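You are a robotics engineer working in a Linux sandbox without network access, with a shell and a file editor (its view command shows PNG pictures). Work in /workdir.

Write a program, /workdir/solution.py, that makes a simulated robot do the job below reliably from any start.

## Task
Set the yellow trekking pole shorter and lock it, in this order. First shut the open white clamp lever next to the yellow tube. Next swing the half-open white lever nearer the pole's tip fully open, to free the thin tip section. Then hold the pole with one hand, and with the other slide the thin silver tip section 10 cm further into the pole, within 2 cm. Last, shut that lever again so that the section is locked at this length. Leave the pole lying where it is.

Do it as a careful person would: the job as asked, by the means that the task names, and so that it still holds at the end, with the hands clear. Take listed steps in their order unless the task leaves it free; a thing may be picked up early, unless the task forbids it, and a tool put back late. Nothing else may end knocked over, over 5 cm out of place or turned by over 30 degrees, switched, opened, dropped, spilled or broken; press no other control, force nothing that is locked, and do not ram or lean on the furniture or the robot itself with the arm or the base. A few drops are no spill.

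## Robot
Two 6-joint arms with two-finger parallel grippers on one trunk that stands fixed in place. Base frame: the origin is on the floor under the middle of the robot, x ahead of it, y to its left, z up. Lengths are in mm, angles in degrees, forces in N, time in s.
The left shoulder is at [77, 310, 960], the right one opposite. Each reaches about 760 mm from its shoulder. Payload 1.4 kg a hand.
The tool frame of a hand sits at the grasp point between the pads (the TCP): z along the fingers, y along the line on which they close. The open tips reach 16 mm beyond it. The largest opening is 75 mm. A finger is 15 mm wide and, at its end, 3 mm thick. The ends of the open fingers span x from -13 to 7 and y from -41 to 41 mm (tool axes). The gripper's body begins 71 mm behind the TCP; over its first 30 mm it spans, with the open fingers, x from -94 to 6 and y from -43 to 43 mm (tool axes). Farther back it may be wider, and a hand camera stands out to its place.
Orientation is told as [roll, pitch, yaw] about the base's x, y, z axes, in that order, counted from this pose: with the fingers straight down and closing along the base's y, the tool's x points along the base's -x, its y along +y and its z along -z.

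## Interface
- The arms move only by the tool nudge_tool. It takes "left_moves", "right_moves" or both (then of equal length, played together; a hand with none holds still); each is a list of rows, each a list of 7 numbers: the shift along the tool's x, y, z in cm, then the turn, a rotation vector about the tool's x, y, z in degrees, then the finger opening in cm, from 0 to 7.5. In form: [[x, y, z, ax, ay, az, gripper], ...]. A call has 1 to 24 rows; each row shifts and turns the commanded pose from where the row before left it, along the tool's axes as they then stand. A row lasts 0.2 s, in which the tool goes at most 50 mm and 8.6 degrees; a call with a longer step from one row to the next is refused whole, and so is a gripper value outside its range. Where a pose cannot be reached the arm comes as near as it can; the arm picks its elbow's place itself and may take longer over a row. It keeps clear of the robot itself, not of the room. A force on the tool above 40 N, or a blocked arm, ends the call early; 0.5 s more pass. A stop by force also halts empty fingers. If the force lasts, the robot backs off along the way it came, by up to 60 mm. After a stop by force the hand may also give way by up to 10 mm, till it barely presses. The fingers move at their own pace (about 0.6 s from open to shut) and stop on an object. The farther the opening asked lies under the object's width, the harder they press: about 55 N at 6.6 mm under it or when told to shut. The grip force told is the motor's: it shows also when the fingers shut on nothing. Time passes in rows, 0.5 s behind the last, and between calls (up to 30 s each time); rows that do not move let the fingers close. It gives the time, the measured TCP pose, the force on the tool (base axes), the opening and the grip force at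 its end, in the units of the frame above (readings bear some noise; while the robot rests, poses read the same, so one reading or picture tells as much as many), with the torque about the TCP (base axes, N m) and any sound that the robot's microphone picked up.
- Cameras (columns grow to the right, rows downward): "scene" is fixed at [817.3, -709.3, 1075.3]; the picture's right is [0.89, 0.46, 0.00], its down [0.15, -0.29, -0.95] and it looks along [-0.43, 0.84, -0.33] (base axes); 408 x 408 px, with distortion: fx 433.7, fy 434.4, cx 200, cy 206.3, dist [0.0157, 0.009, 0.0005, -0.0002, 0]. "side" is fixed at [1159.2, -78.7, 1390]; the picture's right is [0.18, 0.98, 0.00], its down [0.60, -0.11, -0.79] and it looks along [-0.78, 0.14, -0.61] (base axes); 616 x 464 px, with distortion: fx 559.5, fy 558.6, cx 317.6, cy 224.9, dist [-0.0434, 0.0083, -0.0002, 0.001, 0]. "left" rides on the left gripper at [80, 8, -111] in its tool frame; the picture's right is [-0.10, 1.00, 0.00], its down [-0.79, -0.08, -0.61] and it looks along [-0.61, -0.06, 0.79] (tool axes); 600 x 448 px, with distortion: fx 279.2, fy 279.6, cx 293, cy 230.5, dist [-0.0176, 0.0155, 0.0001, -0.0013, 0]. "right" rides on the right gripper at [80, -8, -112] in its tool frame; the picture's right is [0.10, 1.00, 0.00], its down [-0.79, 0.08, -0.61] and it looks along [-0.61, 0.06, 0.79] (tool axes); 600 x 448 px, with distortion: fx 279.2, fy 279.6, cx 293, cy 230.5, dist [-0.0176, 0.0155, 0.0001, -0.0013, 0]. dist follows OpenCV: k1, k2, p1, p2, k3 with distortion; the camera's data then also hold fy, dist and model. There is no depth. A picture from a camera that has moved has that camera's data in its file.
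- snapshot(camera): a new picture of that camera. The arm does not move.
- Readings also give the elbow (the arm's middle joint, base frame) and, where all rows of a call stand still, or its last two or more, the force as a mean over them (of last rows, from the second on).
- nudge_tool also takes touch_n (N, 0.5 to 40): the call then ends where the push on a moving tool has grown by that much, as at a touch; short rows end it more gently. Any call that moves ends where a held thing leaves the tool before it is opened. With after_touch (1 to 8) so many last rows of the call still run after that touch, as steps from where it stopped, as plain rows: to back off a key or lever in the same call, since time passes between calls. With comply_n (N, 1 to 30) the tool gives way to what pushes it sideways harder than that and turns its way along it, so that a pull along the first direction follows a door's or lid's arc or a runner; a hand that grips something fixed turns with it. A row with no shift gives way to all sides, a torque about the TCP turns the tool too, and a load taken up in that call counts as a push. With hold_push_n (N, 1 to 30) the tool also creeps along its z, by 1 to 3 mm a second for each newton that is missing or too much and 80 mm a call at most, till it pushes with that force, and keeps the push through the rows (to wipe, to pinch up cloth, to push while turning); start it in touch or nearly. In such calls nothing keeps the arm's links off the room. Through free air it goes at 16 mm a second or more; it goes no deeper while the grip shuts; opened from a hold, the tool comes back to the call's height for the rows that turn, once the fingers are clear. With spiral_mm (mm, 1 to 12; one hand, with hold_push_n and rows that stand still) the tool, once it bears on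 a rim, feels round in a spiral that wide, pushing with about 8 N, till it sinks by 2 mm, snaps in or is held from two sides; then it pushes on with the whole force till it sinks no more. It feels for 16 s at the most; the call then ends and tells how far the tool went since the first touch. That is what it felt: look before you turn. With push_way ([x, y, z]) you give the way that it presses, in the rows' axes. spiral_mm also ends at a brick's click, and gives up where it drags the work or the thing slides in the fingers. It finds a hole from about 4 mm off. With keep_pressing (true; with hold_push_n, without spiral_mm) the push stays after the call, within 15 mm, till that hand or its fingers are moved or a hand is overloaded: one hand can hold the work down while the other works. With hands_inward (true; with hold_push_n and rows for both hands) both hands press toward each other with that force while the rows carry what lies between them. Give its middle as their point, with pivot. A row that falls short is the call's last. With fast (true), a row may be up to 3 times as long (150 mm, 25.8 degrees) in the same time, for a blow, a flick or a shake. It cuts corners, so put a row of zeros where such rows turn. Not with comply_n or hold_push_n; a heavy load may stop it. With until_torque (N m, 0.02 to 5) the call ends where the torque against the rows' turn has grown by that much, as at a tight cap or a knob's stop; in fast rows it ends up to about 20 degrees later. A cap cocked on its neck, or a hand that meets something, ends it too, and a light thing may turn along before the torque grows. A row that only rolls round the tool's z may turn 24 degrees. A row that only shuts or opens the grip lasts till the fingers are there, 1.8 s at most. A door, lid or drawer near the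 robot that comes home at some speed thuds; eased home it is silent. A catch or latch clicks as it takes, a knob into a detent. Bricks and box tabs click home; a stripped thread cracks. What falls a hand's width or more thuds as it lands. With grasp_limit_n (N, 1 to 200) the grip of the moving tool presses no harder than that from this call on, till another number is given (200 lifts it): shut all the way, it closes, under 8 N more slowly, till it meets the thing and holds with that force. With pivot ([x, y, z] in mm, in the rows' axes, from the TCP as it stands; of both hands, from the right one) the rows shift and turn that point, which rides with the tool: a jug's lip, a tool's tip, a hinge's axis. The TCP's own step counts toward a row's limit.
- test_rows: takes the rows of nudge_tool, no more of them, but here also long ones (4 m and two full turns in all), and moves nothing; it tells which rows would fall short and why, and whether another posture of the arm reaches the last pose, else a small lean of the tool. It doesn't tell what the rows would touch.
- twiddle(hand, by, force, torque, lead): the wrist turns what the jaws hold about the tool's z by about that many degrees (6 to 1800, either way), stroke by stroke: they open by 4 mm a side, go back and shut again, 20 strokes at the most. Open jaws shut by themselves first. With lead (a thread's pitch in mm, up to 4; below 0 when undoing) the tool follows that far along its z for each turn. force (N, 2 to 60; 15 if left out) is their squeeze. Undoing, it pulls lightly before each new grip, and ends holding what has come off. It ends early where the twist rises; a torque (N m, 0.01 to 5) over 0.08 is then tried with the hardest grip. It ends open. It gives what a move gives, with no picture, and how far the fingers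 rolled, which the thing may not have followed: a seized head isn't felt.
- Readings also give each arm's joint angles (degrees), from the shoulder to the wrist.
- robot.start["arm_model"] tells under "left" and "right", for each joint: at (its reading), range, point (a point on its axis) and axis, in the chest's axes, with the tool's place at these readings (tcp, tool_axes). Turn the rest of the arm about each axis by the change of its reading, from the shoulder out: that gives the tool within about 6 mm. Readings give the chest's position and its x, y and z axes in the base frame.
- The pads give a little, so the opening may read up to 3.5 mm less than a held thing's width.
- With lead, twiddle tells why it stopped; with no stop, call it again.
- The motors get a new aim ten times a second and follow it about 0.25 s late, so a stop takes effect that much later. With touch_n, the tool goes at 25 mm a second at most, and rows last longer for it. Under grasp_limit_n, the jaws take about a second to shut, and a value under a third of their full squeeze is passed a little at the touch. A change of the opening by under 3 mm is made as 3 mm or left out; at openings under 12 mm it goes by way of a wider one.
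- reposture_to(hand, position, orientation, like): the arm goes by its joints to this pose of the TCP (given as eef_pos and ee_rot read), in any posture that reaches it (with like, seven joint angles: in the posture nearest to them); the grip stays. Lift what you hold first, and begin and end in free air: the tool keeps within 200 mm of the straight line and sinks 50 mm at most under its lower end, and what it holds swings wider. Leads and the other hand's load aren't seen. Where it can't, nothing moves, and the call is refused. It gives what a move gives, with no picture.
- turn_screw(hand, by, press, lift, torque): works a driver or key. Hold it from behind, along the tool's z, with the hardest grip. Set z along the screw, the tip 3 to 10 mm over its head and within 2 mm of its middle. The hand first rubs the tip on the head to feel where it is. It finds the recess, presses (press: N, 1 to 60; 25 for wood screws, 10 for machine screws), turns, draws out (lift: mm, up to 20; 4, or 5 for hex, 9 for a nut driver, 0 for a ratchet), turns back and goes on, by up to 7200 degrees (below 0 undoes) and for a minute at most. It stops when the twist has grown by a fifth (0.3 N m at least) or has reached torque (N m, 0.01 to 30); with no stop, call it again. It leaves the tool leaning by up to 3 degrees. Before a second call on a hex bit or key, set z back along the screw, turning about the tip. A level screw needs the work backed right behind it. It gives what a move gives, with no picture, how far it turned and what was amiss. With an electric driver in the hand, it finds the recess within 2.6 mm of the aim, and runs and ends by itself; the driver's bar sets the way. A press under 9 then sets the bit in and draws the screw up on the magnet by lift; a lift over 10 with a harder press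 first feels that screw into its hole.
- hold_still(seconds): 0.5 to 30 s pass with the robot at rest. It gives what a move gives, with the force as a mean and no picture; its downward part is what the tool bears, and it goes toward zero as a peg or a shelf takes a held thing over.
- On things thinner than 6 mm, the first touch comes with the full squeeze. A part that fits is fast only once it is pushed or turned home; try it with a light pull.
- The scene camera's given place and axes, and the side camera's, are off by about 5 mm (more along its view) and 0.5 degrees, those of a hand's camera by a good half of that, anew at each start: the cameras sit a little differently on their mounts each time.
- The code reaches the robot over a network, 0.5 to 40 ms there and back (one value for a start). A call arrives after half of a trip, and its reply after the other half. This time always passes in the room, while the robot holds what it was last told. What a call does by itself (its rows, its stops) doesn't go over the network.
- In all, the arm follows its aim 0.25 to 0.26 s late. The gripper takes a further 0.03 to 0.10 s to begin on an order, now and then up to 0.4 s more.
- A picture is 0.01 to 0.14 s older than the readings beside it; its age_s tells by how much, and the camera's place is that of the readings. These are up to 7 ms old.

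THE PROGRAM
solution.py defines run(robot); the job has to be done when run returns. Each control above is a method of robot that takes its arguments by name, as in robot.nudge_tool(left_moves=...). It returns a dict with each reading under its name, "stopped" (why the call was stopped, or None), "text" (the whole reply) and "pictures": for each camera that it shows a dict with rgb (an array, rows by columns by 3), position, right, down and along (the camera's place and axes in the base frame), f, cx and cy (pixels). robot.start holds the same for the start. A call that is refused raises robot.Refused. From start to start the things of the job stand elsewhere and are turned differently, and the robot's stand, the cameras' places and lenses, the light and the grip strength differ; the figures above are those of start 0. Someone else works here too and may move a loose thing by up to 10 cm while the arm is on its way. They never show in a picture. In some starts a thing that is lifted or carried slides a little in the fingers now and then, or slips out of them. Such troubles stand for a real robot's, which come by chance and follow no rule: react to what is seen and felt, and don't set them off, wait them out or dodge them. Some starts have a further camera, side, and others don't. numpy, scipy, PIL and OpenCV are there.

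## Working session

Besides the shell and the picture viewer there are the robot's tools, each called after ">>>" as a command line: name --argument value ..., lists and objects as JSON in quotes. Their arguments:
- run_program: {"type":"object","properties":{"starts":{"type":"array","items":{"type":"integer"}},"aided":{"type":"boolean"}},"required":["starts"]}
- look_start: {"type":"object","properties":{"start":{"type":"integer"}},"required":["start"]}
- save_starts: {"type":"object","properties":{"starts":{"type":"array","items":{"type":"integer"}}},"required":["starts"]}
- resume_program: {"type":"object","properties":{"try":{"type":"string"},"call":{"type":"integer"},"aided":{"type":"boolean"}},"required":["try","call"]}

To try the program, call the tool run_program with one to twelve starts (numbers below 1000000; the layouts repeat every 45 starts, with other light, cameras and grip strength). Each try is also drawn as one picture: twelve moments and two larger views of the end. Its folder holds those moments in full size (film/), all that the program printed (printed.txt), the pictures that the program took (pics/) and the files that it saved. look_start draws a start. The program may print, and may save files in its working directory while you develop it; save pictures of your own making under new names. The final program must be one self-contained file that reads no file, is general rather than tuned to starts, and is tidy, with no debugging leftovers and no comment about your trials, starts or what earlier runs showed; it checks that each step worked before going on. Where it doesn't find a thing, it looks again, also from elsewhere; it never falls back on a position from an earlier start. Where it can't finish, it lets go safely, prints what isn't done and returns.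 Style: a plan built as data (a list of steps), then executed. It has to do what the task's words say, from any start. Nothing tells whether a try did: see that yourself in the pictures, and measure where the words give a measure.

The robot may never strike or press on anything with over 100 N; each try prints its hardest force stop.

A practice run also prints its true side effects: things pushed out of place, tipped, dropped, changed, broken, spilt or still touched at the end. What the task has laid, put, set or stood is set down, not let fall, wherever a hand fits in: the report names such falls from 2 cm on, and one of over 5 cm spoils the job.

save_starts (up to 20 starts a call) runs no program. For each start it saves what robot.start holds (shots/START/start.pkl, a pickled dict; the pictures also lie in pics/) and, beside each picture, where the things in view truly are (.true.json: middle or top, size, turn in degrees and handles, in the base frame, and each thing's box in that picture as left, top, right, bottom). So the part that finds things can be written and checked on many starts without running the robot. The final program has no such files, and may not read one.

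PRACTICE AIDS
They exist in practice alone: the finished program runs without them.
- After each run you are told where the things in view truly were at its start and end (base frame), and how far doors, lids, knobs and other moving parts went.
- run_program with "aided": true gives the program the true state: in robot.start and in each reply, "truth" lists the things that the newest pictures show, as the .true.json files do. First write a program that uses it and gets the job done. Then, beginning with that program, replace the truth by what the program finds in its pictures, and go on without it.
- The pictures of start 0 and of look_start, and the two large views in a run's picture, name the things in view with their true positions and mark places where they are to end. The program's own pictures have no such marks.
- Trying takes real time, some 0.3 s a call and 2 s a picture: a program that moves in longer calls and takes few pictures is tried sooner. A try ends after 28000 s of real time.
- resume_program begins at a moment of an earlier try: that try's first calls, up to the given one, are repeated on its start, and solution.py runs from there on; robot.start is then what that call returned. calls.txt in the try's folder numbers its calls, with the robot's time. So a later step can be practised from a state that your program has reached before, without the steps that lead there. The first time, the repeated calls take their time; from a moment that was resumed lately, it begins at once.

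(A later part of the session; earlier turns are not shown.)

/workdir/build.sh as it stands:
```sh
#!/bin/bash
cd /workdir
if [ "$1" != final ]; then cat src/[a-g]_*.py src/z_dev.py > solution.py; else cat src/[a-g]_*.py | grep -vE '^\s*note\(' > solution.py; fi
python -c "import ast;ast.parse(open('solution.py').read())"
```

>>> run_program --starts '[180,184,187,188,189,190,191,193,194,195,199,201]'

```text
start 180: the program ran to its end; ended at 316 s after 178 calls; force stops 0; side effects: none; picture: runs/032_start180/film.png
truly, at the start (base frame, mm): pole eight upper lever middle [470.0, 58.0, 742.0], turned to 110.0 degrees (shut 0.0, open 110.0); pole eight lower lever middle [494.0, -87.0, 742.0], turned to 60.0 degrees (shut 0.0, open 110.0); number eight trekking pole middle [460.0, 287.0, 729.0], turned -83.0 degrees; pole eight lower section middle [512.0, -124.0, 721.0], slid to 200.0 (shut 0.0, open 330.0); wrist strap middle [438.0, 495.0, 727.0]; pole eight upper thumb nut middle [473.0, 59.0, 712.0], turned to 360.0 degrees (shut 0.0, open 540.0); pole eight middle section middle [486.0, 90.0, 722.0], slid to 100.0 (shut 0.0, open 340.0)
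truly, at the end (base frame, mm): pole eight upper lever middle [482.0, 60.0, 735.0], turned to -0.0 degrees (shut 0.0, open 110.0); pole eight lower lever middle [500.0, -86.0, 734.0], turned to -0.0 degrees (shut 0.0, open 110.0); number eight trekking pole middle [460.0, 288.0, 729.0], turned -83.0 degrees; pole eight lower section middle [501.0, -31.0, 721.0], slid to 106.9 (shut 0.0, open 330.0); pole eight lower thumb nut middle [491.0, -86.0, 711.0], turned to 360.0 degrees (shut 0.0, open 540.0); pole eight middle section middle [486.0, 91.0, 722.0], slid to 100.3 (shut 0.0, open 340.0); wrist strap middle [437.0, 496.0, 726.0]; pole eight upper thumb nut middle [474.0, 60.0, 712.0], turned to 360.0 degrees (shut 0.0, open 540.0); tool drawer middle [459.0, 124.0, 593.0], slid to 0.0 (shut 0.0, open 300.0); wrist strap middle [758.0, 151.0, 715.0]; spares drawer middle [839.0, -256.0, 593.0], slid to 0.0 (shut 0.0, open 300.0); wrist strap middle [848.0, 187.0, 730.0]; wrist strap middle [831.0, 108.0, 716.0]; wrist strap middle [913.0, -12.0, 715.0]
truly, parts that move: pole eight upper lever turns from 0 (shut) to 110 (open) degrees: 110 at the start, -0 to 110 on the way, -0 at the end; pole eight lower lever turns from 0 (shut) to 110 (open) degrees: 60 at the start, -0 to 110 on the way, -0 at the end; pole eight lower section slides from 0 (shut) to 330 (open) mm: 200 at the start, 106.9 to 200 on the way, 106.9 at the end; pole eight upper thumb nut turns from 0 (shut) to 540 (open) degrees: 360 at the start, 360 to 360 on the way, 360 at the end; pole eight middle section slides from 0 (shut) to 340 (open) mm: 100 at the start, 100 to 100.3 on the way, 100.3 at the end; tool drawer slides from 0 (shut) to 300 (open) mm: 0 at the start, 0 to 0 on the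 way, 0 at the end; pole eight lower thumb nut turns from 0 (shut) to 540 (open) degrees: 360 at the start, 360 to 360 on the way, 360 at the end; spares drawer slides from 0 (shut) to 300 (open) mm: 0 at the start, 0 to 0 on the way, 0 at the end
The pole is set shorter and locked.

start 184: the program ran to its end; ended at 402 s after 225 calls; force stops 0; side effects: none; picture: runs/032_start184/film.png
truly, at the start (base frame, mm): pole eight upper lever middle [451.0, -39.0, 742.0], turned to 110.0 degrees (shut 0.0, open 110.0); pole eight lower lever middle [457.0, 108.0, 742.0], turned to 60.0 degrees (shut 0.0, open 110.0); number eight trekking pole middle [414.0, -265.0, 729.0], turned 85.0 degrees; pole eight lower section middle [447.0, 148.0, 721.0], slid to 200.0 (shut 0.0, open 330.0); wrist strap middle [393.0, -473.0, 727.0]; pole eight middle section middle [429.0, -68.0, 722.0], slid to 100.0 (shut 0.0, open 340.0); wrist strap middle [587.0, -504.0, 715.0]; wrist strap middle [532.0, -660.0, 724.0]; wrist strap middle [614.0, -362.0, 716.0]; wrist strap middle [626.0, -436.0, 716.0]; wrist strap middle [592.0, -279.0, 715.0]
truly, at the end (base frame, mm): pole eight upper lever middle [439.0, -40.0, 735.0], turned to -0.0 degrees (shut 0.0, open 110.0); pole eight lower lever middle [453.0, 107.0, 734.0], turned to -0.0 degrees (shut 0.0, open 110.0); number eight trekking pole middle [413.0, -267.0, 729.0], turned 85.0 degrees; pole eight lower section middle [440.0, 48.0, 721.0], slid to 102.0 (shut 0.0, open 330.0); wrist strap middle [592.0, -279.0, 715.0]; pole eight middle section middle [429.0, -69.0, 722.0], slid to 100.5 (shut 0.0, open 340.0); wrist strap middle [391.0, -475.0, 727.0]; pole eight upper thumb nut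 middle [448.0, -41.0, 712.0], turned to 360.0 degrees (shut 0.0, open 540.0); wrist strap middle [614.0, -362.0, 716.0]; wrist strap middle [681.0, -318.0, 730.0]; wrist strap middle [626.0, -436.0, 716.0]; wrist strap middle [587.0, -504.0, 715.0]; wrist strap middle [686.0, -395.0, 730.0]; wrist strap middle [624.0, -595.0, 716.0]; wrist strap middle [750.0, -472.0, 729.0]; wrist strap middle [532.0, -660.0, 724.0]
truly, parts that move: pole eight upper lever turns from 0 (shut) to 110 (open) degrees: 110 at the start, -0 to 110 on the way, -0 at the end; pole eight lower lever turns from 0 (shut) to 110 (open) degrees: 60 at the start, -0 to 110 on the way, -0 at the end; pole eight lower section slides from 0 (shut) to 330 (open) mm: 200 at the start, 102 to 200 on the way, 102 at the end; pole eight middle section slides from 0 (shut) to 340 (open) mm: 100 at the start, 100 to 100.5 on the way, 100.5 at the end; tool drawer slides from 0 (shut) to 300 (open) mm: 0 at the start, 0 to 0 on the way, 0 at the end; spares drawer slides from 0 (shut) to 300 (open) mm: 0 at the start, 0 to 0 on the way, 0 at the end; pole eight upper thumb nut turns from 0 (shut) to 540 (open) degrees: 360 at the start, 360 to 360 on the way, 360 at the end; pole eight lower thumb nut turns from 0 (shut) to 540 (open) degrees: 360 at the start, 360 to 360 on the way, 360 at the end
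The pole is set shorter and locked.

start 187: the program ran to its end; ended at 382 s after 222 calls; force stops 0; side effects: none; picture: runs/032_start187/film.png
truly, at the start (base frame, mm): pole eight upper lever middle [484.0, -63.0, 742.0], turned to 110.0 degrees (shut 0.0, open 110.0); pole eight lower lever middle [505.0, 82.0, 742.0], turned to 60.0 degrees (shut 0.0, open 110.0); number eight trekking pole middle [424.0, -285.0, 729.0], turned 79.0 degrees; pole eight lower section middle [500.0, 122.0, 721.0], slid to 200.0 (shut 0.0, open 330.0); pole eight middle section middle [459.0, -90.0, 722.0], slid to 100.0 (shut 0.0, open 340.0); wrist strap middle [542.0, -229.0, 715.0]; wrist strap middle [564.0, -312.0, 716.0]; wrist strap middle [631.0, -268.0, 730.0]; wrist strap middle [576.0, -386.0, 716.0]; wrist strap middle [636.0, -345.0, 730.0]; wrist strap middle [382.0, -490.0, 727.0]; wrist strap middle [537.0, -454.0, 715.0]
truly, at the end (base frame, mm): pole eight upper lever middle [472.0, -62.0, 735.0], turned to -0.0 degrees (shut 0.0, open 110.0); pole eight lower lever middle [502.0, 82.0, 734.0], turned to -0.0 degrees (shut 0.0, open 110.0); number eight trekking pole middle [422.0, -285.0, 729.0], turned 79.0 degrees; pole eight lower section middle [482.0, 27.0, 721.0], slid to 103.4 (shut 0.0, open 330.0); wrist strap middle [542.0, -229.0, 715.0]; wrist strap middle [564.0, -312.0, 716.0]; wrist strap middle [576.0, -386.0, 716.0]; pole eight middle section middle [459.0, -90.0, 722.0], slid to 100.2 (shut 0.0, open 340.0); wrist strap middle [631.0, -268.0, 730.0]; wrist strap middle [378.0, -490.0, 727.0]; wrist strap middle [537.0, -454.0, 715.0]; wrist strap middle [636.0, -345.0, 730.0]; pole eight upper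 thumb nut middle [481.0, -64.0, 712.0], turned to 360.0 degrees (shut 0.0, open 540.0); wrist strap middle [574.0, -545.0, 716.0]; wrist strap middle [700.0, -422.0, 729.0]; wrist strap middle [482.0, -610.0, 724.0]
truly, parts that move: pole eight upper lever turns from 0 (shut) to 110 (open) degrees: 110 at the start, -0 to 110 on the way, -0 at the end; pole eight lower lever turns from 0 (shut) to 110 (open) degrees: 60 at the start, -0 to 110 on the way, -0 at the end; pole eight lower section slides from 0 (shut) to 330 (open) mm: 200 at the start, 103.4 to 200 on the way, 103.4 at the end; pole eight middle section slides from 0 (shut) to 340 (open) mm: 100 at the start, 100 to 100.2 on the way, 100.2 at the end; pole eight upper thumb nut turns from 0 (shut) to 540 (open) degrees: 360 at the start, 360 to 360 on the way, 360 at the end
The pole is set shorter and locked.

start 188: the program ran to its end; ended at 372 s after 208 calls; force stops 0; side effects: none; picture: runs/032_start188/film.png
truly, at the start (base frame, mm): pole eight upper lever middle [396.0, 310.0, 742.0], turned to 110.0 degrees (shut 0.0, open 110.0); pole eight lower lever middle [396.0, 457.0, 742.0], turned to 60.0 degrees (shut 0.0, open 110.0); number eight trekking pole middle [366.0, 83.0, 729.0], turned 87.0 degrees; pole eight lower section middle [385.0, 496.0, 721.0], slid to 200.0 (shut 0.0, open 330.0); wrist strap middle [353.0, -126.0, 727.0]; pole eight middle section middle [374.0, 281.0, 722.0], slid to 100.0 (shut 0.0, open 340.0); tool drawer middle [412.0, 212.0, 593.0], slid to 0.0 (shut 0.0, open 300.0); wrist strap middle [643.0, 21.0, 715.0]; wrist strap middle [664.0, -62.0, 716.0]
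truly, at the end (base frame, mm): pole eight upper lever middle [384.0, 311.0, 735.0], turned to -0.0 degrees (shut 0.0, open 110.0); pole eight lower lever middle [391.0, 458.0, 734.0], turned to -0.0 degrees (shut 0.0, open 110.0); number eight trekking pole middle [367.0, 83.0, 729.0], turned 87.0 degrees; pole eight lower section middle [380.0, 398.0, 721.0], slid to 101.2 (shut 0.0, open 330.0); pole eight middle section middle [374.0, 281.0, 722.0], slid to 100.0 (shut 0.0, open 340.0); wrist strap middle [353.0, -126.0, 727.0]; pole eight upper thumb nut middle [392.0, 310.0, 712.0], turned to 360.0 degrees (shut 0.0, open 540.0); tool drawer middle [412.0, 212.0, 593.0], slid to 0.0 (shut 0.0, open 300.0); wrist strap middle [643.0, 21.0, 715.0]; wrist strap middle [664.0, -62.0, 716.0]; wrist strap middle [731.0, -18.0, 730.0]; wrist strap middle [676.0, -136.0, 716.0]; wrist strap middle [637.0, -204.0, 715.0]; wrist strap middle [736.0, -95.0, 730.0]
truly, parts that move: pole eight upper lever turns from 0 (shut) to 110 (open) degrees: 110 at the start, -0 to 110 on the way, -0 at the end; pole eight lower lever turns from 0 (shut) to 110 (open) degrees: 60 at the start, -0 to 110 on the way, -0 at the end; pole eight lower section slides from 0 (shut) to 330 (open) mm: 200 at the start, 101.2 to 200 on the way, 101.2 at the end; pole eight middle section slides from 0 (shut) to 340 (open) mm: 100 at the start, 100 to 100 on the way, 100 at the end; tool drawer slides from 0 (shut) to 300 (open) mm: 0 at the start, 0 to 0 on the way, 0 at the end; pole eight upper thumb nut turns from 0 (shut) to 540 (open) degrees: 360 at the start, 360 to 360 on the way, 360 at the end; spares drawer slides from 0 (shut) to 300 (open) mm: 0 at the start, 0 to 0 on the way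, 0 at the end; pole eight lower thumb nut turns from 0 (shut) to 540 (open) degrees: 360 at the start, 360 to 360 on the way, 360 at the end
The pole is set shorter and locked.

start 189: the program ran to its end; ended at 393 s after 220 calls; force stops 0; side effects: none; picture: runs/032_start189/film.png
truly, at the start (base frame, mm): pole eight upper lever middle [499.0, -85.0, 742.0], turned to 110.0 degrees (shut 0.0, open 110.0); pole eight lower lever middle [435.0, 48.0, 742.0], turned to 60.0 degrees (shut 0.0, open 110.0); number eight trekking pole middle [574.0, -302.0, 729.0], turned 113.0 degrees; pole eight lower section middle [407.0, 78.0, 721.0], slid to 200.0 (shut 0.0, open 330.0); wrist strap middle [654.0, -495.0, 727.0]; pole eight middle section middle [493.0, -121.0, 722.0], slid to 100.0 (shut 0.0, open 340.0)
truly, at the end (base frame, mm): pole eight upper lever middle [487.0, -91.0, 735.0], turned to -0.0 degrees (shut 0.0, open 110.0); pole eight lower lever middle [430.0, 45.0, 734.0], turned to -0.0 degrees (shut 0.0, open 110.0); number eight trekking pole middle [571.0, -304.0, 729.0], turned 113.0 degrees; pole eight lower section middle [445.0, -12.0, 721.0], slid to 103.9 (shut 0.0, open 330.0); pole eight middle section middle [492.0, -122.0, 722.0], slid to 100.3 (shut 0.0, open 340.0); pole eight upper thumb nut middle [495.0, -88.0, 712.0], turned to 360.0 degrees (shut 0.0, open 540.0); wrist strap middle [650.0, -497.0, 727.0]; wrist strap middle [829.0, -273.0, 715.0]; wrist strap middle [902.0, -317.0, 716.0]; wrist strap middle [919.0, -238.0, 730.0]; wrist strap middle [963.0, -360.0, 716.0]; wrist strap middle [977.0, -289.0, 730.0]
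truly, parts that move: pole eight upper lever turns from 0 (shut) to 110 (open) degrees: 110 at the start, -0 to 110 on the way, -0 at the end; pole eight lower lever turns from 0 (shut) to 110 (open) degrees: 60 at the start, -0 to 110 on the way, -0 at the end; pole eight lower section slides from 0 (shut) to 330 (open) mm: 200 at the start, 103.9 to 200 on the way, 103.9 at the end; pole eight middle section slides from 0 (shut) to 340 (open) mm: 100 at the start, 100 to 100.3 on the way, 100.3 at the end; tool drawer slides from 0 (shut) to 300 (open) mm: 0 at the start, 0 to 0 on the way, 0 at the end; pole eight upper thumb nut turns from 0 (shut) to 540 (open) degrees: 360 at the start, 360 to 360 on the way, 360 at the end; pole eight lower thumb nut turns from 0 (shut) to 540 (open) degrees: 360 at the start, 360 to 360 on the way, 360 at the end
The pole is set shorter and locked.

start 190: the program ran to its end; ended at 607 s after 325 calls; force stops 0; side effects: none; picture: runs/032_start190/film.png
truly, at the start (base frame, mm): pole eight upper lever middle [373.0, 9.0, 742.0], turned to 110.0 degrees (shut 0.0, open 110.0); pole eight lower lever middle [346.0, -136.0, 742.0], turned to 60.0 degrees (shut 0.0, open 110.0); number eight trekking pole middle [443.0, 227.0, 729.0], turned -103.0 degrees; pole eight lower section middle [350.0, -176.0, 721.0], slid to 200.0 (shut 0.0, open 330.0); pole eight middle section middle [399.0, 34.0, 722.0], slid to 100.0 (shut 0.0, open 340.0); wrist strap middle [582.0, -360.0, 724.0]; spares drawer middle [412.0, -325.0, 593.0], slid to 0.0 (shut 0.0, open 300.0); tool drawer middle [412.0, 212.0, 593.0], slid to 0.0 (shut 0.0, open 300.0); wrist strap middle [643.0, 21.0, 715.0]; wrist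 strap middle [637.0, -204.0, 715.0]
truly, at the end (base frame, mm): pole eight upper lever middle [382.0, 6.0, 735.0], turned to -0.0 degrees (shut 0.0, open 110.0); pole eight lower lever middle [349.0, -137.0, 734.0], turned to -0.0 degrees (shut 0.0, open 110.0); number eight trekking pole middle [438.0, 228.0, 729.0], turned -103.0 degrees; pole eight lower section middle [371.0, -76.0, 721.0], slid to 97.2 (shut 0.0, open 330.0); pole eight middle section middle [396.0, 34.0, 722.0], slid to 100.0 (shut 0.0, open 340.0); wrist strap middle [487.0, 432.0, 727.0]; spares drawer middle [412.0, -325.0, 593.0], slid to 0.0 (shut 0.0, open 300.0); pole eight upper thumb nut middle [373.0, 9.0, 712.0], turned to 360.0 degrees (shut 0.0, open 540.0); wrist strap middle [582.0, -360.0, 724.0]; wrist strap middle [637.0, -204.0, 715.0]; wrist strap middle [643.0, 21.0, 715.0]; wrist strap middle [674.0, -295.0, 716.0]; wrist strap middle [676.0, -136.0, 716.0]; wrist strap middle [664.0, -62.0, 716.0]; wrist strap middle [731.0, -18.0, 730.0]; wrist strap middle [736.0, -95.0, 730.0]
truly, parts that move: pole eight upper lever turns from 0 (shut) to 110 (open) degrees: 110 at the start, -0 to 110 on the way, -0 at the end; pole eight lower lever turns from 0 (shut) to 110 (open) degrees: 60 at the start, -0 to 110 on the way, -0 at the end; pole eight lower section slides from 0 (shut) to 330 (open) mm: 200 at the start, 97.2 to 200 on the way, 97.2 at the end; pole eight middle section slides from 0 (shut) to 340 (open) mm: 100 at the start, 100 to 100 on the way, 100 at the end; spares drawer slides from 0 (shut) to 300 (open) mm: 0 at the start, 0 to 0 on the way, 0 at the end; tool drawer slides from 0 (shut) to 300 (open) mm: 0 at the start, 0 to 0 on the way, 0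 at the end; pole eight upper thumb nut turns from 0 (shut) to 540 (open) degrees: 360 at the start, 360 to 360 on the way, 360 at the end; pole eight lower thumb nut turns from 0 (shut) to 540 (open) degrees: 360 at the start, 360 to 360 on the way, 360 at the end
Could not slide the tip section in: stopped in row 5 (right hand): the held thing left the tool; the commanded pose is now the measured one
Could not slide the tip section in: stopped in row 4 (right hand): the held thing left the tool; the commanded pose is now the measured one
The pole is set shorter and locked.

start 191: the program ran to its end; ended at 328 s after 175 calls; force stops 0; side effects: none; picture: runs/032_start191/film.png
truly, at the start (base frame, mm): pole eight upper lever middle [466.0, -55.0, 742.0], turned to 110.0 degrees (shut 0.0, open 110.0); pole eight lower lever middle [473.0, -202.0, 742.0], turned to 60.0 degrees (shut 0.0, open 110.0); number eight trekking pole middle [485.0, 174.0, 729.0], turned -90.0 degrees; pole eight lower section middle [485.0, -240.0, 721.0], slid to 200.0 (shut 0.0, open 330.0); wrist strap middle [489.0, 383.0, 727.0]; wrist strap middle [582.0, -310.0, 724.0]; pole eight middle section middle [487.0, -24.0, 722.0], slid to 100.0 (shut 0.0, open 340.0); spares drawer middle [412.0, -275.0, 593.0], slid to 0.0 (shut 0.0, open 300.0); tool drawer middle [412.0, 262.0, 593.0], slid to 0.0 (shut 0.0, open 300.0); wrist strap middle [637.0, -154.0, 715.0]; wrist strap middle [674.0, -245.0, 716.0]; wrist strap middle [711.0, -284.0, 726.0]; wrist strap middle [676.0, -86.0, 716.0]
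truly, at the end (base frame, mm): pole eight upper lever middle [479.0, -54.0, 735.0], turned to -0.0 degrees (shut 0.0, open 110.0); pole eight lower lever middle [478.0, -201.0, 734.0], turned to -0.0 degrees (shut 0.0, open 110.0); number eight trekking pole middle [486.0, 175.0, 729.0], turned -91.0 degrees; pole eight lower section middle [487.0, -143.0, 721.0], slid to 103.6 (shut 0.0, open 330.0); wrist strap middle [582.0, -310.0, 724.0]; pole eight lower thumb nut middle [469.0, -200.0, 711.0], turned to 360.0 degrees (shut 0.0, open 540.0); wrist strap middle [643.0, 71.0, 715.0]; pole eight middle section middle [487.0, -24.0, 722.0], slid to 100.3 (shut 0.0, open 340.0); wrist strap middle [674.0, -245.0, 716.0]; wrist strap middle [637.0, -154.0, 715.0]; wrist strap middle [490.0, 384.0, 726.0]; wrist strap middle [711.0, -284.0, 726.0]; wrist strap middle [664.0, -12.0, 716.0]; number twelve trekking pole middle [768.0, -423.0, 731.0], turned -31.0 degrees; wrist strap middle [731.0, 32.0, 730.0]; wrist strap middle [676.0, -86.0, 716.0]
truly, parts that move: pole eight upper lever turns from 0 (shut) to 110 (open) degrees: 110 at the start, -0 to 110 on the way, -0 at the end; pole eight lower lever turns from 0 (shut) to 110 (open) degrees: 60 at the start, -0 to 110 on the way, -0 at the end; pole eight lower section slides from 0 (shut) to 330 (open) mm: 200 at the start, 103.6 to 200 on the way, 103.6 at the end; pole eight middle section slides from 0 (shut) to 340 (open) mm: 100 at the start, 100 to 100.3 on the way, 100.3 at the end; spares drawer slides from 0 (shut) to 300 (open) mm: 0 at the start, 0 to 0 on the way, 0 at the end; tool drawer slides from 0 (shut) to 300 (open) mm: 0 at the start, 0 to 0 on the way, 0 at the end; pole eight upper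 thumb nut turns from 0 (shut) to 540 (open) degrees: 360 at the start, 360 to 360 on the way, 360 at the end; pole eight lower thumb nut turns from 0 (shut) to 540 (open) degrees: 360 at the start, 360 to 360 on the way, 360 at the end
The pole is set shorter and locked.

start 193: the program ran to its end; ended at 519 s after 304 calls; force stops 0; side effects: none; picture: runs/032_start193/film.png
truly, at the start (base frame, mm): pole eight upper lever middle [452.0, -44.0, 742.0], turned to 110.0 degrees (shut 0.0, open 110.0); pole eight lower lever middle [493.0, 97.0, 742.0], turned to 60.0 degrees (shut 0.0, open 110.0); number eight trekking pole middle [361.0, -255.0, 729.0], turned 71.0 degrees; pole eight lower section middle [493.0, 138.0, 721.0], slid to 200.0 (shut 0.0, open 330.0); pole eight middle section middle [423.0, -67.0, 722.0], slid to 100.0 (shut 0.0, open 340.0); tool drawer middle [362.0, -188.0, 593.0], slid to 0.0 (shut 0.0, open 300.0)
truly, at the end (base frame, mm): pole eight upper lever middle [441.0, -43.0, 735.0], turned to -0.0 degrees (shut 0.0, open 110.0); pole eight lower lever middle [489.0, 97.0, 734.0], turned to -0.0 degrees (shut 0.0, open 110.0); number eight trekking pole middle [363.0, -258.0, 729.0], turned 71.0 degrees; pole eight lower section middle [458.0, 32.0, 721.0], slid to 90.7 (shut 0.0, open 330.0); pole eight middle section middle [424.0, -69.0, 722.0], slid to 100.5 (shut 0.0, open 340.0); wrist strap middle [294.0, -455.0, 726.0]; pole eight upper thumb nut middle [449.0, -46.0, 712.0], turned to 360.0 degrees (shut 0.0, open 540.0); wrist strap middle [592.0, -379.0, 715.0]; wrist strap middle [614.0, -462.0, 716.0]; wrist strap middle [681.0, -418.0, 730.0]; wrist strap middle [626.0,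 -536.0, 716.0]; wrist strap middle [686.0, -495.0, 730.0]; wrist strap middle [587.0, -604.0, 715.0]
truly, parts that move: pole eight upper lever turns from 0 (shut) to 110 (open) degrees: 110 at the start, -0 to 110 on the way, -0 at the end; pole eight lower lever turns from 0 (shut) to 110 (open) degrees: 60 at the start, -0 to 110 on the way, -0 at the end; pole eight lower section slides from 0 (shut) to 330 (open) mm: 200 at the start, 90.7 to 200 on the way, 90.7 at the end; pole eight middle section slides from 0 (shut) to 340 (open) mm: 100 at the start, 100 to 100.5 on the way, 100.5 at the end; tool drawer slides from 0 (shut) to 300 (open) mm: 0 at the start, 0 to 0 on the way, 0 at the end; pole eight upper thumb nut turns from 0 (shut) to 540 (open) degrees: 360 at the start, 360 to 360 on the way, 360 at the end; pole eight lower thumb nut turns from 0 (shut) to 540 (open) degrees: 361.1 at the start, 361.1 to 361.1 on the way, 361.1 at the end
Could not slide the tip section in: the length of the tip section cannot be seen
The pole is set shorter and locked.

start 194: the program ran to its end; ended at 351 s after 192 calls; force stops 0; side effects: none; picture: runs/032_start194/film.png
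truly, at the start (base frame, mm): pole eight upper lever middle [361.0, 9.0, 742.0], turned to 110.0 degrees (shut 0.0, open 110.0); pole eight lower lever middle [349.0, -137.0, 742.0], turned to 60.0 degrees (shut 0.0, open 110.0); number eight trekking pole middle [409.0, 234.0, 729.0], turned -98.0 degrees; pole eight lower section middle [357.0, -177.0, 721.0], slid to 200.0 (shut 0.0, open 330.0); pole eight middle section middle [385.0, 37.0, 722.0], slid to 100.0 (shut 0.0, open 340.0); pole eight upper thumb nut middle [365.0, 10.0, 712.0], turned to 360.0 degrees (shut 0.0, open 540.0); wrist strap middle [582.0, -310.0, 724.0]; spares drawer middle [412.0, -275.0, 593.0], slid to 0.0 (shut 0.0, open 300.0); wrist strap middle [637.0, -154.0, 715.0]; wrist strap middle [674.0, -245.0, 716.0]
truly, at the end (base frame, mm): pole eight upper lever middle [374.0, 9.0, 735.0], turned to -0.0 degrees (shut 0.0, open 110.0); pole eight lower lever middle [354.0, -137.0, 734.0], turned to -0.0 degrees (shut 0.0, open 110.0); number eight trekking pole middle [410.0, 235.0, 729.0], turned -98.0 degrees; pole eight lower section middle [371.0, -78.0, 721.0], slid to 100.6 (shut 0.0, open 330.0); pole eight middle section middle [386.0, 38.0, 722.0], slid to 100.4 (shut 0.0, open 340.0); wrist strap middle [440.0, 442.0, 727.0]; wrist strap middle [582.0, -310.0, 724.0]; pole eight upper thumb nut middle [366.0, 11.0, 712.0], turned to 360.0 degrees (shut 0.0, open 540.0); wrist strap middle [637.0, -154.0, 715.0]; wrist strap middle [643.0, 71.0, 715.0]; wrist strap middle [674.0, -245.0, 716.0]; wrist strap middle [676.0, -86.0, 716.0]; wrist strap middle [711.0, -284.0, 726.0]; wrist strap middle [664.0, -12.0, 716.0]; wrist strap middle [731.0, 32.0, 730.0];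 number twelve trekking pole middle [768.0, -423.0, 731.0], turned -31.0 degrees
truly, parts that move: pole eight upper lever turns from 0 (shut) to 110 (open) degrees: 110 at the start, -0 to 110 on the way, -0 at the end; pole eight lower lever turns from 0 (shut) to 110 (open) degrees: 60 at the start, -0 to 110 on the way, -0 at the end; pole eight lower section slides from 0 (shut) to 330 (open) mm: 200 at the start, 100.6 to 200 on the way, 100.6 at the end; pole eight middle section slides from 0 (shut) to 340 (open) mm: 100 at the start, 100 to 100.4 on the way, 100.4 at the end; pole eight upper thumb nut turns from 0 (shut) to 540 (open) degrees: 360 at the start, 360 to 360 on the way, 360 at the end; spares drawer slides from 0 (shut) to 300 (open) mm: 0 at the start, 0 to 0 on the way, 0 at the end; tool drawer slides from 0 (shut) to 300 (open) mm: 0 at the start, 0 to 0 on the way, 0 at the end; pole eight lower thumb nut turns from 0 (shut) to 540 (open) degrees: 360 at the start, 360 to 360 on the way, 360 at the end
The pole is set shorter and locked.

start 195: the program ran to its end; ended at 366 s after 200 calls; force stops 0; side effects: none; picture: runs/032_start195/film.png
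truly, at the start (base frame, mm): pole eight upper lever middle [468.0, 105.0, 742.0], turned to 110.0 degrees (shut 0.0, open 110.0); pole eight lower lever middle [421.0, -35.0, 742.0], turned to 60.0 degrees (shut 0.0, open 110.0); number eight trekking pole middle [569.0, 311.0, 729.0], turned -112.0 degrees; pole eight lower section middle [419.0, -75.0, 721.0], slid to 200.0 (shut 0.0, open 330.0); pole eight upper thumb nut middle [472.0, 104.0, 712.0], turned to 360.0 degrees (shut 0.0, open 540.0); pole eight middle section middle [498.0, 126.0, 722.0], slid to 100.0 (shut 0.0, open 340.0); pole eight lower thumb nut middle [418.0, -33.0, 711.0], turned to 360.0 degrees (shut 0.0, open 540.0); tool drawer middle [462.0, 212.0, 593.0], slid to 0.0 (shut 0.0, open 300.0); wrist strap middle [687.0, -204.0, 715.0]; wrist strap middle [693.0, 21.0, 715.0]; spares drawer middle [462.0, -325.0, 593.0], slid to 0.0 (shut 0.0, open 300.0); wrist strap middle [632.0, -360.0, 724.0]; wrist strap middle [726.0, -136.0, 716.0]; wrist strap middle [714.0, -62.0, 716.0]; wrist strap middle [724.0, -295.0, 716.0]
truly, at the end (base frame, mm): pole eight upper lever middle [482.0, 100.0, 735.0], turned to -0.0 degrees (shut 0.0, open 110.0); pole eight lower lever middle [426.0, -36.0, 734.0], turned to -0.0 degrees (shut 0.0, open 110.0); number eight trekking pole middle [574.0, 310.0, 729.0], turned -112.0 degrees; pole eight lower section middle [457.0, 16.0, 721.0], slid to 101.8 (shut 0.0, open 330.0); pole eight middle section middle [501.0, 125.0, 722.0], slid to 100.3 (shut 0.0, open 340.0); pole eight upper thumb nut middle [475.0, 104.0, 712.0], turned to 360.0 degrees (shut 0.0, open 540.0); wrist strap middle [655.0, 503.0, 727.0]; wrist strap middle [693.0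, 21.0, 715.0]; wrist strap middle [687.0, -204.0, 715.0]; wrist strap middle [714.0, -62.0, 716.0]; wrist strap middle [781.0, -18.0, 730.0]; wrist strap middle [726.0, -136.0, 716.0]; wrist strap middle [632.0, -360.0, 724.0]; wrist strap middle [724.0, -295.0, 716.0]; wrist strap middle [786.0, -95.0, 730.0]
truly, parts that move: pole eight upper lever turns from 0 (shut) to 110 (open) degrees: 110 at the start, -0 to 110 on the way, -0 at the end; pole eight lower lever turns from 0 (shut) to 110 (open) degrees: 60 at the start, -0 to 110 on the way, -0 at the end; pole eight lower section slides from 0 (shut) to 330 (open) mm: 200 at the start, 101.8 to 200 on the way, 101.8 at the end; pole eight upper thumb nut turns from 0 (shut) to 540 (open) degrees: 360 at the start, 360 to 360 on the way, 360 at the end; pole eight middle section slides from 0 (shut) to 340 (open) mm: 100 at the start, 100 to 100.3 on the way, 100.3 at the end; pole eight lower thumb nut turns from 0 (shut) to 540 (open) degrees: 360 at the start, 360 to 360 on the way, 360 at the end; tool drawer slides from 0 (shut) to 300 (open) mm: 0 at the start, 0 to 0 on the way, 0 at the end; spares drawer slides from 0 (shut) to 300 (open) mm: 0 at the start, 0 to 0 on the way, 0 at the end
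The pole is set shorter and locked.

start 199: the program ran to its end; ended at 392 s after 219 calls; force stops 0; side effects: none; picture: runs/032_start199/film.png
truly, at the start (base frame, mm): pole eight upper lever middle [318.0, -91.0, 742.0], turned to 110.0 degrees (shut 0.0, open 110.0); pole eight lower lever middle [339.0, -237.0, 742.0], turned to 60.0 degrees (shut 0.0, open 110.0); number eight trekking pole middle [314.0, 138.0, 729.0], turned -85.0 degrees; pole eight lower section middle [355.0, -274.0, 721.0], slid to 200.0 (shut 0.0, open 330.0); pole eight middle section middle [335.0, -59.0, 722.0], slid to 100.0 (shut 0.0, open 340.0); pole eight upper thumb nut middle [322.0, -90.0, 712.0], turned to 360.0 degrees (shut 0.0, open 540.0); pole eight lower thumb nut middle [335.0, -236.0, 711.0], turned to 360.0 degrees (shut 0.0, open 540.0); wrist strap middle [532.0, -360.0, 724.0]; spares drawer middle [362.0, -325.0, 593.0], slid to 0.0 (shut 0.0, open 300.0); wrist strap middle [593.0, 21.0, 715.0]; wrist strap middle [614.0, -62.0, 716.0]; wrist strap middle [624.0, -295.0, 716.0]; tool drawer middle [362.0, 212.0, 593.0], slid to 0.0 (shut 0.0, open 300.0); wrist strap middle [587.0, -204.0, 715.0]; wrist strap middle [298.0, 347.0, 727.0]; wrist strap middle [626.0, -136.0, 716.0]
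truly, at the end (base frame, mm): pole eight upper lever middle [330.0, -88.0, 735.0], turned to -0.0 degrees (shut 0.0, open 110.0); pole eight lower lever middle [343.0, -235.0, 734.0], turned to -0.0 degrees (shut 0.0, open 110.0); number eight trekking pole middle [315.0, 140.0, 729.0], turned -85.0 degrees; pole eight lower section middle [346.0, -174.0, 721.0], slid to 101.2 (shut 0.0, open 330.0); wrist strap middle [532.0, -360.0, 724.0]; pole eight middle section middle [335.0, -58.0, 722.0], slid to 100.4 (shut 0.0, open 340.0); wrist strap middle [299.0, 349.0, 727.0]; pole eight upper thumb nut middle [321.0, -88.0, 712.0], turned to 360.0 degrees (shut 0.0, open 540.0); wrist strap middle [587.0, -204.0, 715.0]; wrist strap middle [624.0, -295.0, 716.0]; wrist strap middle [661.0, -334.0, 726.0]; wrist strap middle [593.0, 21.0, 715.0]; wrist strap middle [626.0, -136.0, 716.0]; number twelve trekking pole middle [718.0, -473.0, 731.0], turned -31.0 degrees; wrist strap middle [614.0, -62.0, 716.0]; wrist strap middle [686.0, -95.0, 730.0]
truly, parts that move: pole eight upper lever turns from 0 (shut) to 110 (open) degrees: 110 at the start, -0 to 110 on the way, -0 at the end; pole eight lower lever turns from 0 (shut) to 110 (open) degrees: 60 at the start, -0 to 110 on the way, -0 at the end; pole eight lower section slides from 0 (shut) to 330 (open) mm: 200 at the start, 101.2 to 200 on the way, 101.2 at the end; pole eight middle section slides from 0 (shut) to 340 (open) mm: 100 at the start, 100 to 100.4 on the way, 100.4 at the end; pole eight upper thumb nut turns from 0 (shut) to 540 (open) degrees: 360 at the start, 360 to 360 on the way, 360 at the end; pole eight lower thumb nut turns from 0 (shut) to 540 (open) degrees: 360 at the start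, 360 to 360 on the way, 360 at the end; spares drawer slides from 0 (shut) to 300 (open) mm: 0 at the start, 0 to 0 on the way, 0 at the end; tool drawer slides from 0 (shut) to 300 (open) mm: 0 at the start, 0 to 0 on the way, 0 at the end
The pole is set shorter and locked.

start 201: the program ran to its end; ended at 423 s after 236 calls; force stops 0; side effects: none; picture: runs/032_start201/film.png
truly, at the start (base frame, mm): pole eight upper lever middle [372.0, -133.0, 742.0], turned to 110.0 degrees (shut 0.0, open 110.0); pole eight lower lever middle [355.0, -280.0, 742.0], turned to 60.0 degrees (shut 0.0, open 110.0); number eight trekking pole middle [425.0, 90.0, 729.0], turned -99.0 degrees; pole eight lower section middle [362.0, -319.0, 721.0], slid to 200.0 (shut 0.0, open 330.0); pole eight middle section middle [396.0, -106.0, 722.0], slid to 100.0 (shut 0.0, open 340.0); pole eight lower thumb nut middle [352.0, -278.0, 711.0], turned to 360.0 degrees (shut 0.0, open 540.0); pole eight upper thumb nut middle [375.0, -133.0, 712.0], turned to 360.0 degrees (shut 0.0, open 540.0); wrist strap middle [582.0, -360.0, 724.0]; spares drawer middle [412.0, -325.0, 593.0], slid to 0.0 (shut 0.0, open 300.0); wrist strap middle [674.0, -295.0, 716.0]; wrist strap middle [637.0, -204.0, 715.0]; wrist strap middle [711.0, -334.0, 726.0]; wrist strap middle [461.0, 296.0, 727.0]; number twelve trekking pole middle [768.0, -473.0, 731.0], turned -31.0 degrees; wrist strap middle [643.0, 21.0, 715.0]; tool drawer middle [412.0, 212.0, 593.0], slid to 0.0 (shut 0.0, open 300.0)
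truly, at the end (base frame, mm): pole eight upper lever middle [384.0, -134.0, 735.0], turned to -0.0 degrees (shut 0.0, open 110.0); pole eight lower lever middle [360.0, -279.0, 734.0], turned to -0.0 degrees (shut 0.0, open 110.0); number eight trekking pole middle [427.0, 91.0, 729.0], turned -100.0 degrees; pole eight lower section middle [377.0, -225.0, 721.0], slid to 105.9 (shut 0.0, open 330.0); pole eight middle section middle [397.0, -105.0, 722.0], slid to 100.3 (shut 0.0, open 340.0); wrist strap middle [582.0, -360.0, 724.0]; wrist strap middle [464.0, 297.0, 726.0]; wrist strap middle [643.0, 21.0, 715.0]; pole eight upper thumb nut middle [376.0, -132.0, 712.0], turned to 360.0 degrees (shut 0.0, open 540.0); wrist strap middle [664.0, -62.0, 716.0]; wrist strap middle [674.0, -295.0, 716.0]; wrist strap middle [637.0, -204.0, 715.0]; wrist strap middle [731.0, -18.0, 730.0]; wrist strap middle [711.0, -334.0, 726.0]; wrist strap middle [676.0, -136.0, 716.0]; wrist strap middle [736.0, -95.0, 730.0]
truly, parts that move: pole eight upper lever turns from 0 (shut) to 110 (open) degrees: 110 at the start, -0 to 110 on the way, -0 at the end; pole eight lower lever turns from 0 (shut) to 110 (open) degrees: 60 at the start, -0 to 110 on the way, -0 at the end; pole eight lower section slides from 0 (shut) to 330 (open) mm: 200 at the start, 105.9 to 200 on the way, 105.9 at the end; pole eight middle section slides from 0 (shut) to 340 (open) mm: 100 at the start, 100 to 100.3 on the way, 100.3 at the end; pole eight lower thumb nut turns from 0 (shut) to 540 (open) degrees: 360 at the start, 360 to 360 on the way, 360 at the end; pole eight upper thumb nut turns from 0 (shut) to 540 (open) degrees: 360 at the start, 360 to 360 on the way, 360 at the end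; spares drawer slides from 0 (shut) to 300 (open) mm: 0 at the start, 0 to 0 on the way, 0 at the end; tool drawer slides from 0 (shut) to 300 (open) mm: 0 at the start, 0 to 0 on the way, 0 at the end
The pole is set shorter and locked.
```

```bash
cd /workdir && ./build.sh && printf "PEEK = False\n" >> solution.py
```

```text
(no output)
```

>>> run_program --starts '[190,193]' --aided true

```text
start 190: the program ran to its end; ended at 350 s after 195 calls; force stops 0; side effects: none; picture: runs/033_start190/film.png
truly, at the start (base frame, mm): pole eight upper lever middle [373.0, 9.0, 742.0], turned to 110.0 degrees (shut 0.0, open 110.0); pole eight lower lever middle [346.0, -136.0, 742.0], turned to 60.0 degrees (shut 0.0, open 110.0); number eight trekking pole middle [443.0, 227.0, 729.0], turned -103.0 degrees; pole eight lower section middle [350.0, -176.0, 721.0], slid to 200.0 (shut 0.0, open 330.0); pole eight middle section middle [399.0, 34.0, 722.0], slid to 100.0 (shut 0.0, open 340.0); wrist strap middle [582.0, -360.0, 724.0]; spares drawer middle [412.0, -325.0, 593.0], slid to 0.0 (shut 0.0, open 300.0); tool drawer middle [412.0, 212.0, 593.0], slid to 0.0 (shut 0.0, open 300.0); wrist strap middle [643.0, 21.0, 715.0]; wrist strap middle [637.0, -204.0, 715.0]
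truly, at the end (base frame, mm): pole eight upper lever middle [384.0, 7.0, 735.0], turned to -0.0 degrees (shut 0.0, open 110.0); pole eight lower lever middle [350.0, -136.0, 734.0], turned to -0.0 degrees (shut 0.0, open 110.0); number eight trekking pole middle [442.0, 228.0, 729.0], turned -103.0 degrees; pole eight lower section middle [373.0, -77.0, 721.0], slid to 98.4 (shut 0.0, open 330.0); pole eight middle section middle [399.0, 35.0, 722.0], slid to 100.3 (shut 0.0, open 340.0); wrist strap middle [492.0, 432.0, 727.0]; spares drawer middle [412.0, -325.0, 593.0], slid to 0.0 (shut 0.0, open 300.0); pole eight upper thumb nut middle [376.0, 10.0, 712.0], turned to 360.0 degrees (shut 0.0, open 540.0); wrist strap middle [582.0, -360.0, 724.0]; wrist strap middle [637.0, -204.0, 715.0]; wrist strap middle [643.0, 21.0, 715.0]; wrist strap middle [674.0, -295.0, 716.0]; wrist strap middle [676.0, -136.0, 716.0]; wrist strap middle [664.0, -62.0, 716.0]; wrist strap middle [731.0, -18.0, 730.0]; wrist strap middle [736.0, -95.0, 730.0]
truly, parts that move: pole eight upper lever turns from 0 (shut) to 110 (open) degrees: 110 at the start, -0 to 110 on the way, -0 at the end; pole eight lower lever turns from 0 (shut) to 110 (open) degrees: 60 at the start, -0 to 110 on the way, -0 at the end; pole eight lower section slides from 0 (shut) to 330 (open) mm: 200 at the start, 98.4 to 200 on the way, 98.4 at the end; pole eight middle section slides from 0 (shut) to 340 (open) mm: 100 at the start, 100 to 100.3 on the way, 100.3 at the end; spares drawer slides from 0 (shut) to 300 (open) mm: 0 at the start, 0 to 0 on the way, 0 at the end; tool drawer slides from 0 (shut) to 300 (open) mm: 0 at the start, 0 to 0 on the way, 0 at the end; pole eight upper thumb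 nut turns from 0 (shut) to 540 (open) degrees: 360 at the start, 360 to 360 on the way, 360 at the end; pole eight lower thumb nut turns from 0 (shut) to 540 (open) degrees: 360 at the start, 360 to 360 on the way, 360 at the end
The pole is set shorter and locked.

start 193: the program ran to its end; ended at 491 s after 280 calls; force stops 0; side effects: none; picture: runs/033_start193/film.png
truly, at the start (base frame, mm): pole eight upper lever middle [452.0, -44.0, 742.0], turned to 110.0 degrees (shut 0.0, open 110.0); pole eight lower lever middle [493.0, 97.0, 742.0], turned to 60.0 degrees (shut 0.0, open 110.0); number eight trekking pole middle [361.0, -255.0, 729.0], turned 71.0 degrees; pole eight lower section middle [493.0, 138.0, 721.0], slid to 200.0 (shut 0.0, open 330.0); pole eight middle section middle [423.0, -67.0, 722.0], slid to 100.0 (shut 0.0, open 340.0); tool drawer middle [362.0, -188.0, 593.0], slid to 0.0 (shut 0.0, open 300.0)
truly, at the end (base frame, mm): pole eight upper lever middle [442.0, -43.0, 735.0], turned to -0.0 degrees (shut 0.0, open 110.0); pole eight lower lever middle [488.0, 97.0, 734.0], turned to -0.0 degrees (shut 0.0, open 110.0); number eight trekking pole middle [365.0, -258.0, 729.0], turned 72.0 degrees; pole eight lower section middle [461.0, 41.0, 721.0], slid to 100.4 (shut 0.0, open 330.0); pole eight middle section middle [425.0, -69.0, 722.0], slid to 100.5 (shut 0.0, open 340.0); wrist strap middle [296.0, -456.0, 727.0]; pole eight upper thumb nut middle [450.0, -46.0, 712.0], turned to 360.0 degrees (shut 0.0, open 540.0); wrist strap middle [592.0, -379.0, 715.0]; wrist strap middle [614.0, -462.0, 716.0]; wrist strap middle [681.0, -418.0, 730.0]; wrist strap middle [626.0, -536.0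, 716.0]; wrist strap middle [686.0, -495.0, 730.0]; wrist strap middle [587.0, -604.0, 715.0]
truly, parts that move: pole eight upper lever turns from 0 (shut) to 110 (open) degrees: 110 at the start, -0 to 110 on the way, -0 at the end; pole eight lower lever turns from 0 (shut) to 110 (open) degrees: 60 at the start, -0 to 110 on the way, -0 at the end; pole eight lower section slides from 0 (shut) to 330 (open) mm: 200 at the start, 100.4 to 200 on the way, 100.4 at the end; pole eight middle section slides from 0 (shut) to 340 (open) mm: 100 at the start, 100 to 100.5 on the way, 100.5 at the end; tool drawer slides from 0 (shut) to 300 (open) mm: 0 at the start, 0 to 0 on the way, 0 at the end; pole eight upper thumb nut turns from 0 (shut) to 540 (open) degrees: 360 at the start, 360 to 360 on the way, 360 at the end; pole eight lower thumb nut turns from 0 (shut) to 540 (open) degrees: 361.1 at the start, 361.1 to 361.1 on the way, 361.1 at the end
Could not slide the tip section in: the left hand did not get hold of the tube
The pole is set shorter and locked.
```

```bash
cd /workdir && cp final_v7.py solution.py; for s in 190 193; do echo "# $s"; f=runs/033_start$s/log.txt; n=$(grep -n '== slide' $f | head -1 | cut -d: -f1); m=$(grep -n '== shut the lower' $f | head -1 | cut -d: -f1); sed -n "$n,${m}p" $f | grep -E "SILVER|SLID|GRIP|TOUCH|FELT|PRINT|STANCE|FAIL|LOOSE" | cut -c1-120; done
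```

```text
# 190
   STANCE 232.0 c 0.2 x 1.0 0.0 -0.1 z -0.1 0.0 -1.0
   SILVER 202.0 0.9 [-0 110 200 100]
   SILVER 203.0 7.3 [-0 110 200 100]
   FELT 4.5 8.6 13.6 18.7 20.3 20.7 21.0 
   TOUCH -1.0 -0.1 0.0 -1.0 1.0 0.0 -0.1
   GRIP 0.7 0.2 -0.5 -0.1 0.0 -1.0
   GRIPPED 0.8 0.2 -0.5 13.4
   SLID 77.7 92.5 99.8 drag 0.0 
   SILVER 102.0 4.2 [-0 110 98 100]
# 193
   STANCE 220.0 c 0.3 x -1.0 0.0 -0.0 z 0.0 -0.1 -1.0
   SILVER 204.0 4.6 [-0 110 200 100]
   FELT 4.1 8.4 14.1 18.0 18.7 18.9 
   TOUCH 1.1 0.0 -0.1 -1.0 -1.0 0.0 -0.0
   GRIP -0.4 0.2 2.7 0.0 -0.1 -1.0
   GRIPPED -0.3 0.4 2.6 13.6
   SLID 75.7 90.5 99.5 drag 0.0 
   SILVER 106.0 2.0 [-0 110 100 100]
   SILVER 179.0 2.8 [-0 110 100 100]
   SILVER 179.0 3.5 [-0 110 100 100]
148 l LOOK m=19 sh=0.33 jump 0.0 0.0 0.0 sd 6.0 7.7 10.5 skew -2.8 -1.3 0.7 [-0 110 100 100] FAIL
151 l LOOK m=20 sh=0.33 jump 0.0 0.0 0.0 sd 6.5 8.9 11.3 skew -2.8 -1.3 0.7 [-0 110 100 100] FAIL
   FELT 6.4 11.1 15.2 19.8 20.7 20.6 20.8 
   TOUCH -0.8 0.0 -0.1 -1.0 -1.0 0.0 -0.0
   GRIP 1.1 -1.9 0.3 0.0 -0.1 -1.0
   GRIPPED 1.0 -0.5 0.9 8.4
PRINT Could not slide the tip section in: the left hand did not get hold of the tube
   FELT 4.7 10.1 15.3 19.5 20.2 20.6 21.1 
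   TOUCH -1.1 0.0 0.0 -1.0 -1.0 0.0 0.0
   GRIP 1.3 -1.5 -0.6 0.0 0.0 -1.0
   GRIPPED 1.3 -0.8 -0.9 17.6
   STANCE 232.0 c 0.3 x 1.0 0.0 -0.1 z -0.1 0.0 -1.0
   SILVER 108.0 6.8 [-0 110 100 100]
   SILVER 109.0 6.5 [-0 110 100 100]
```

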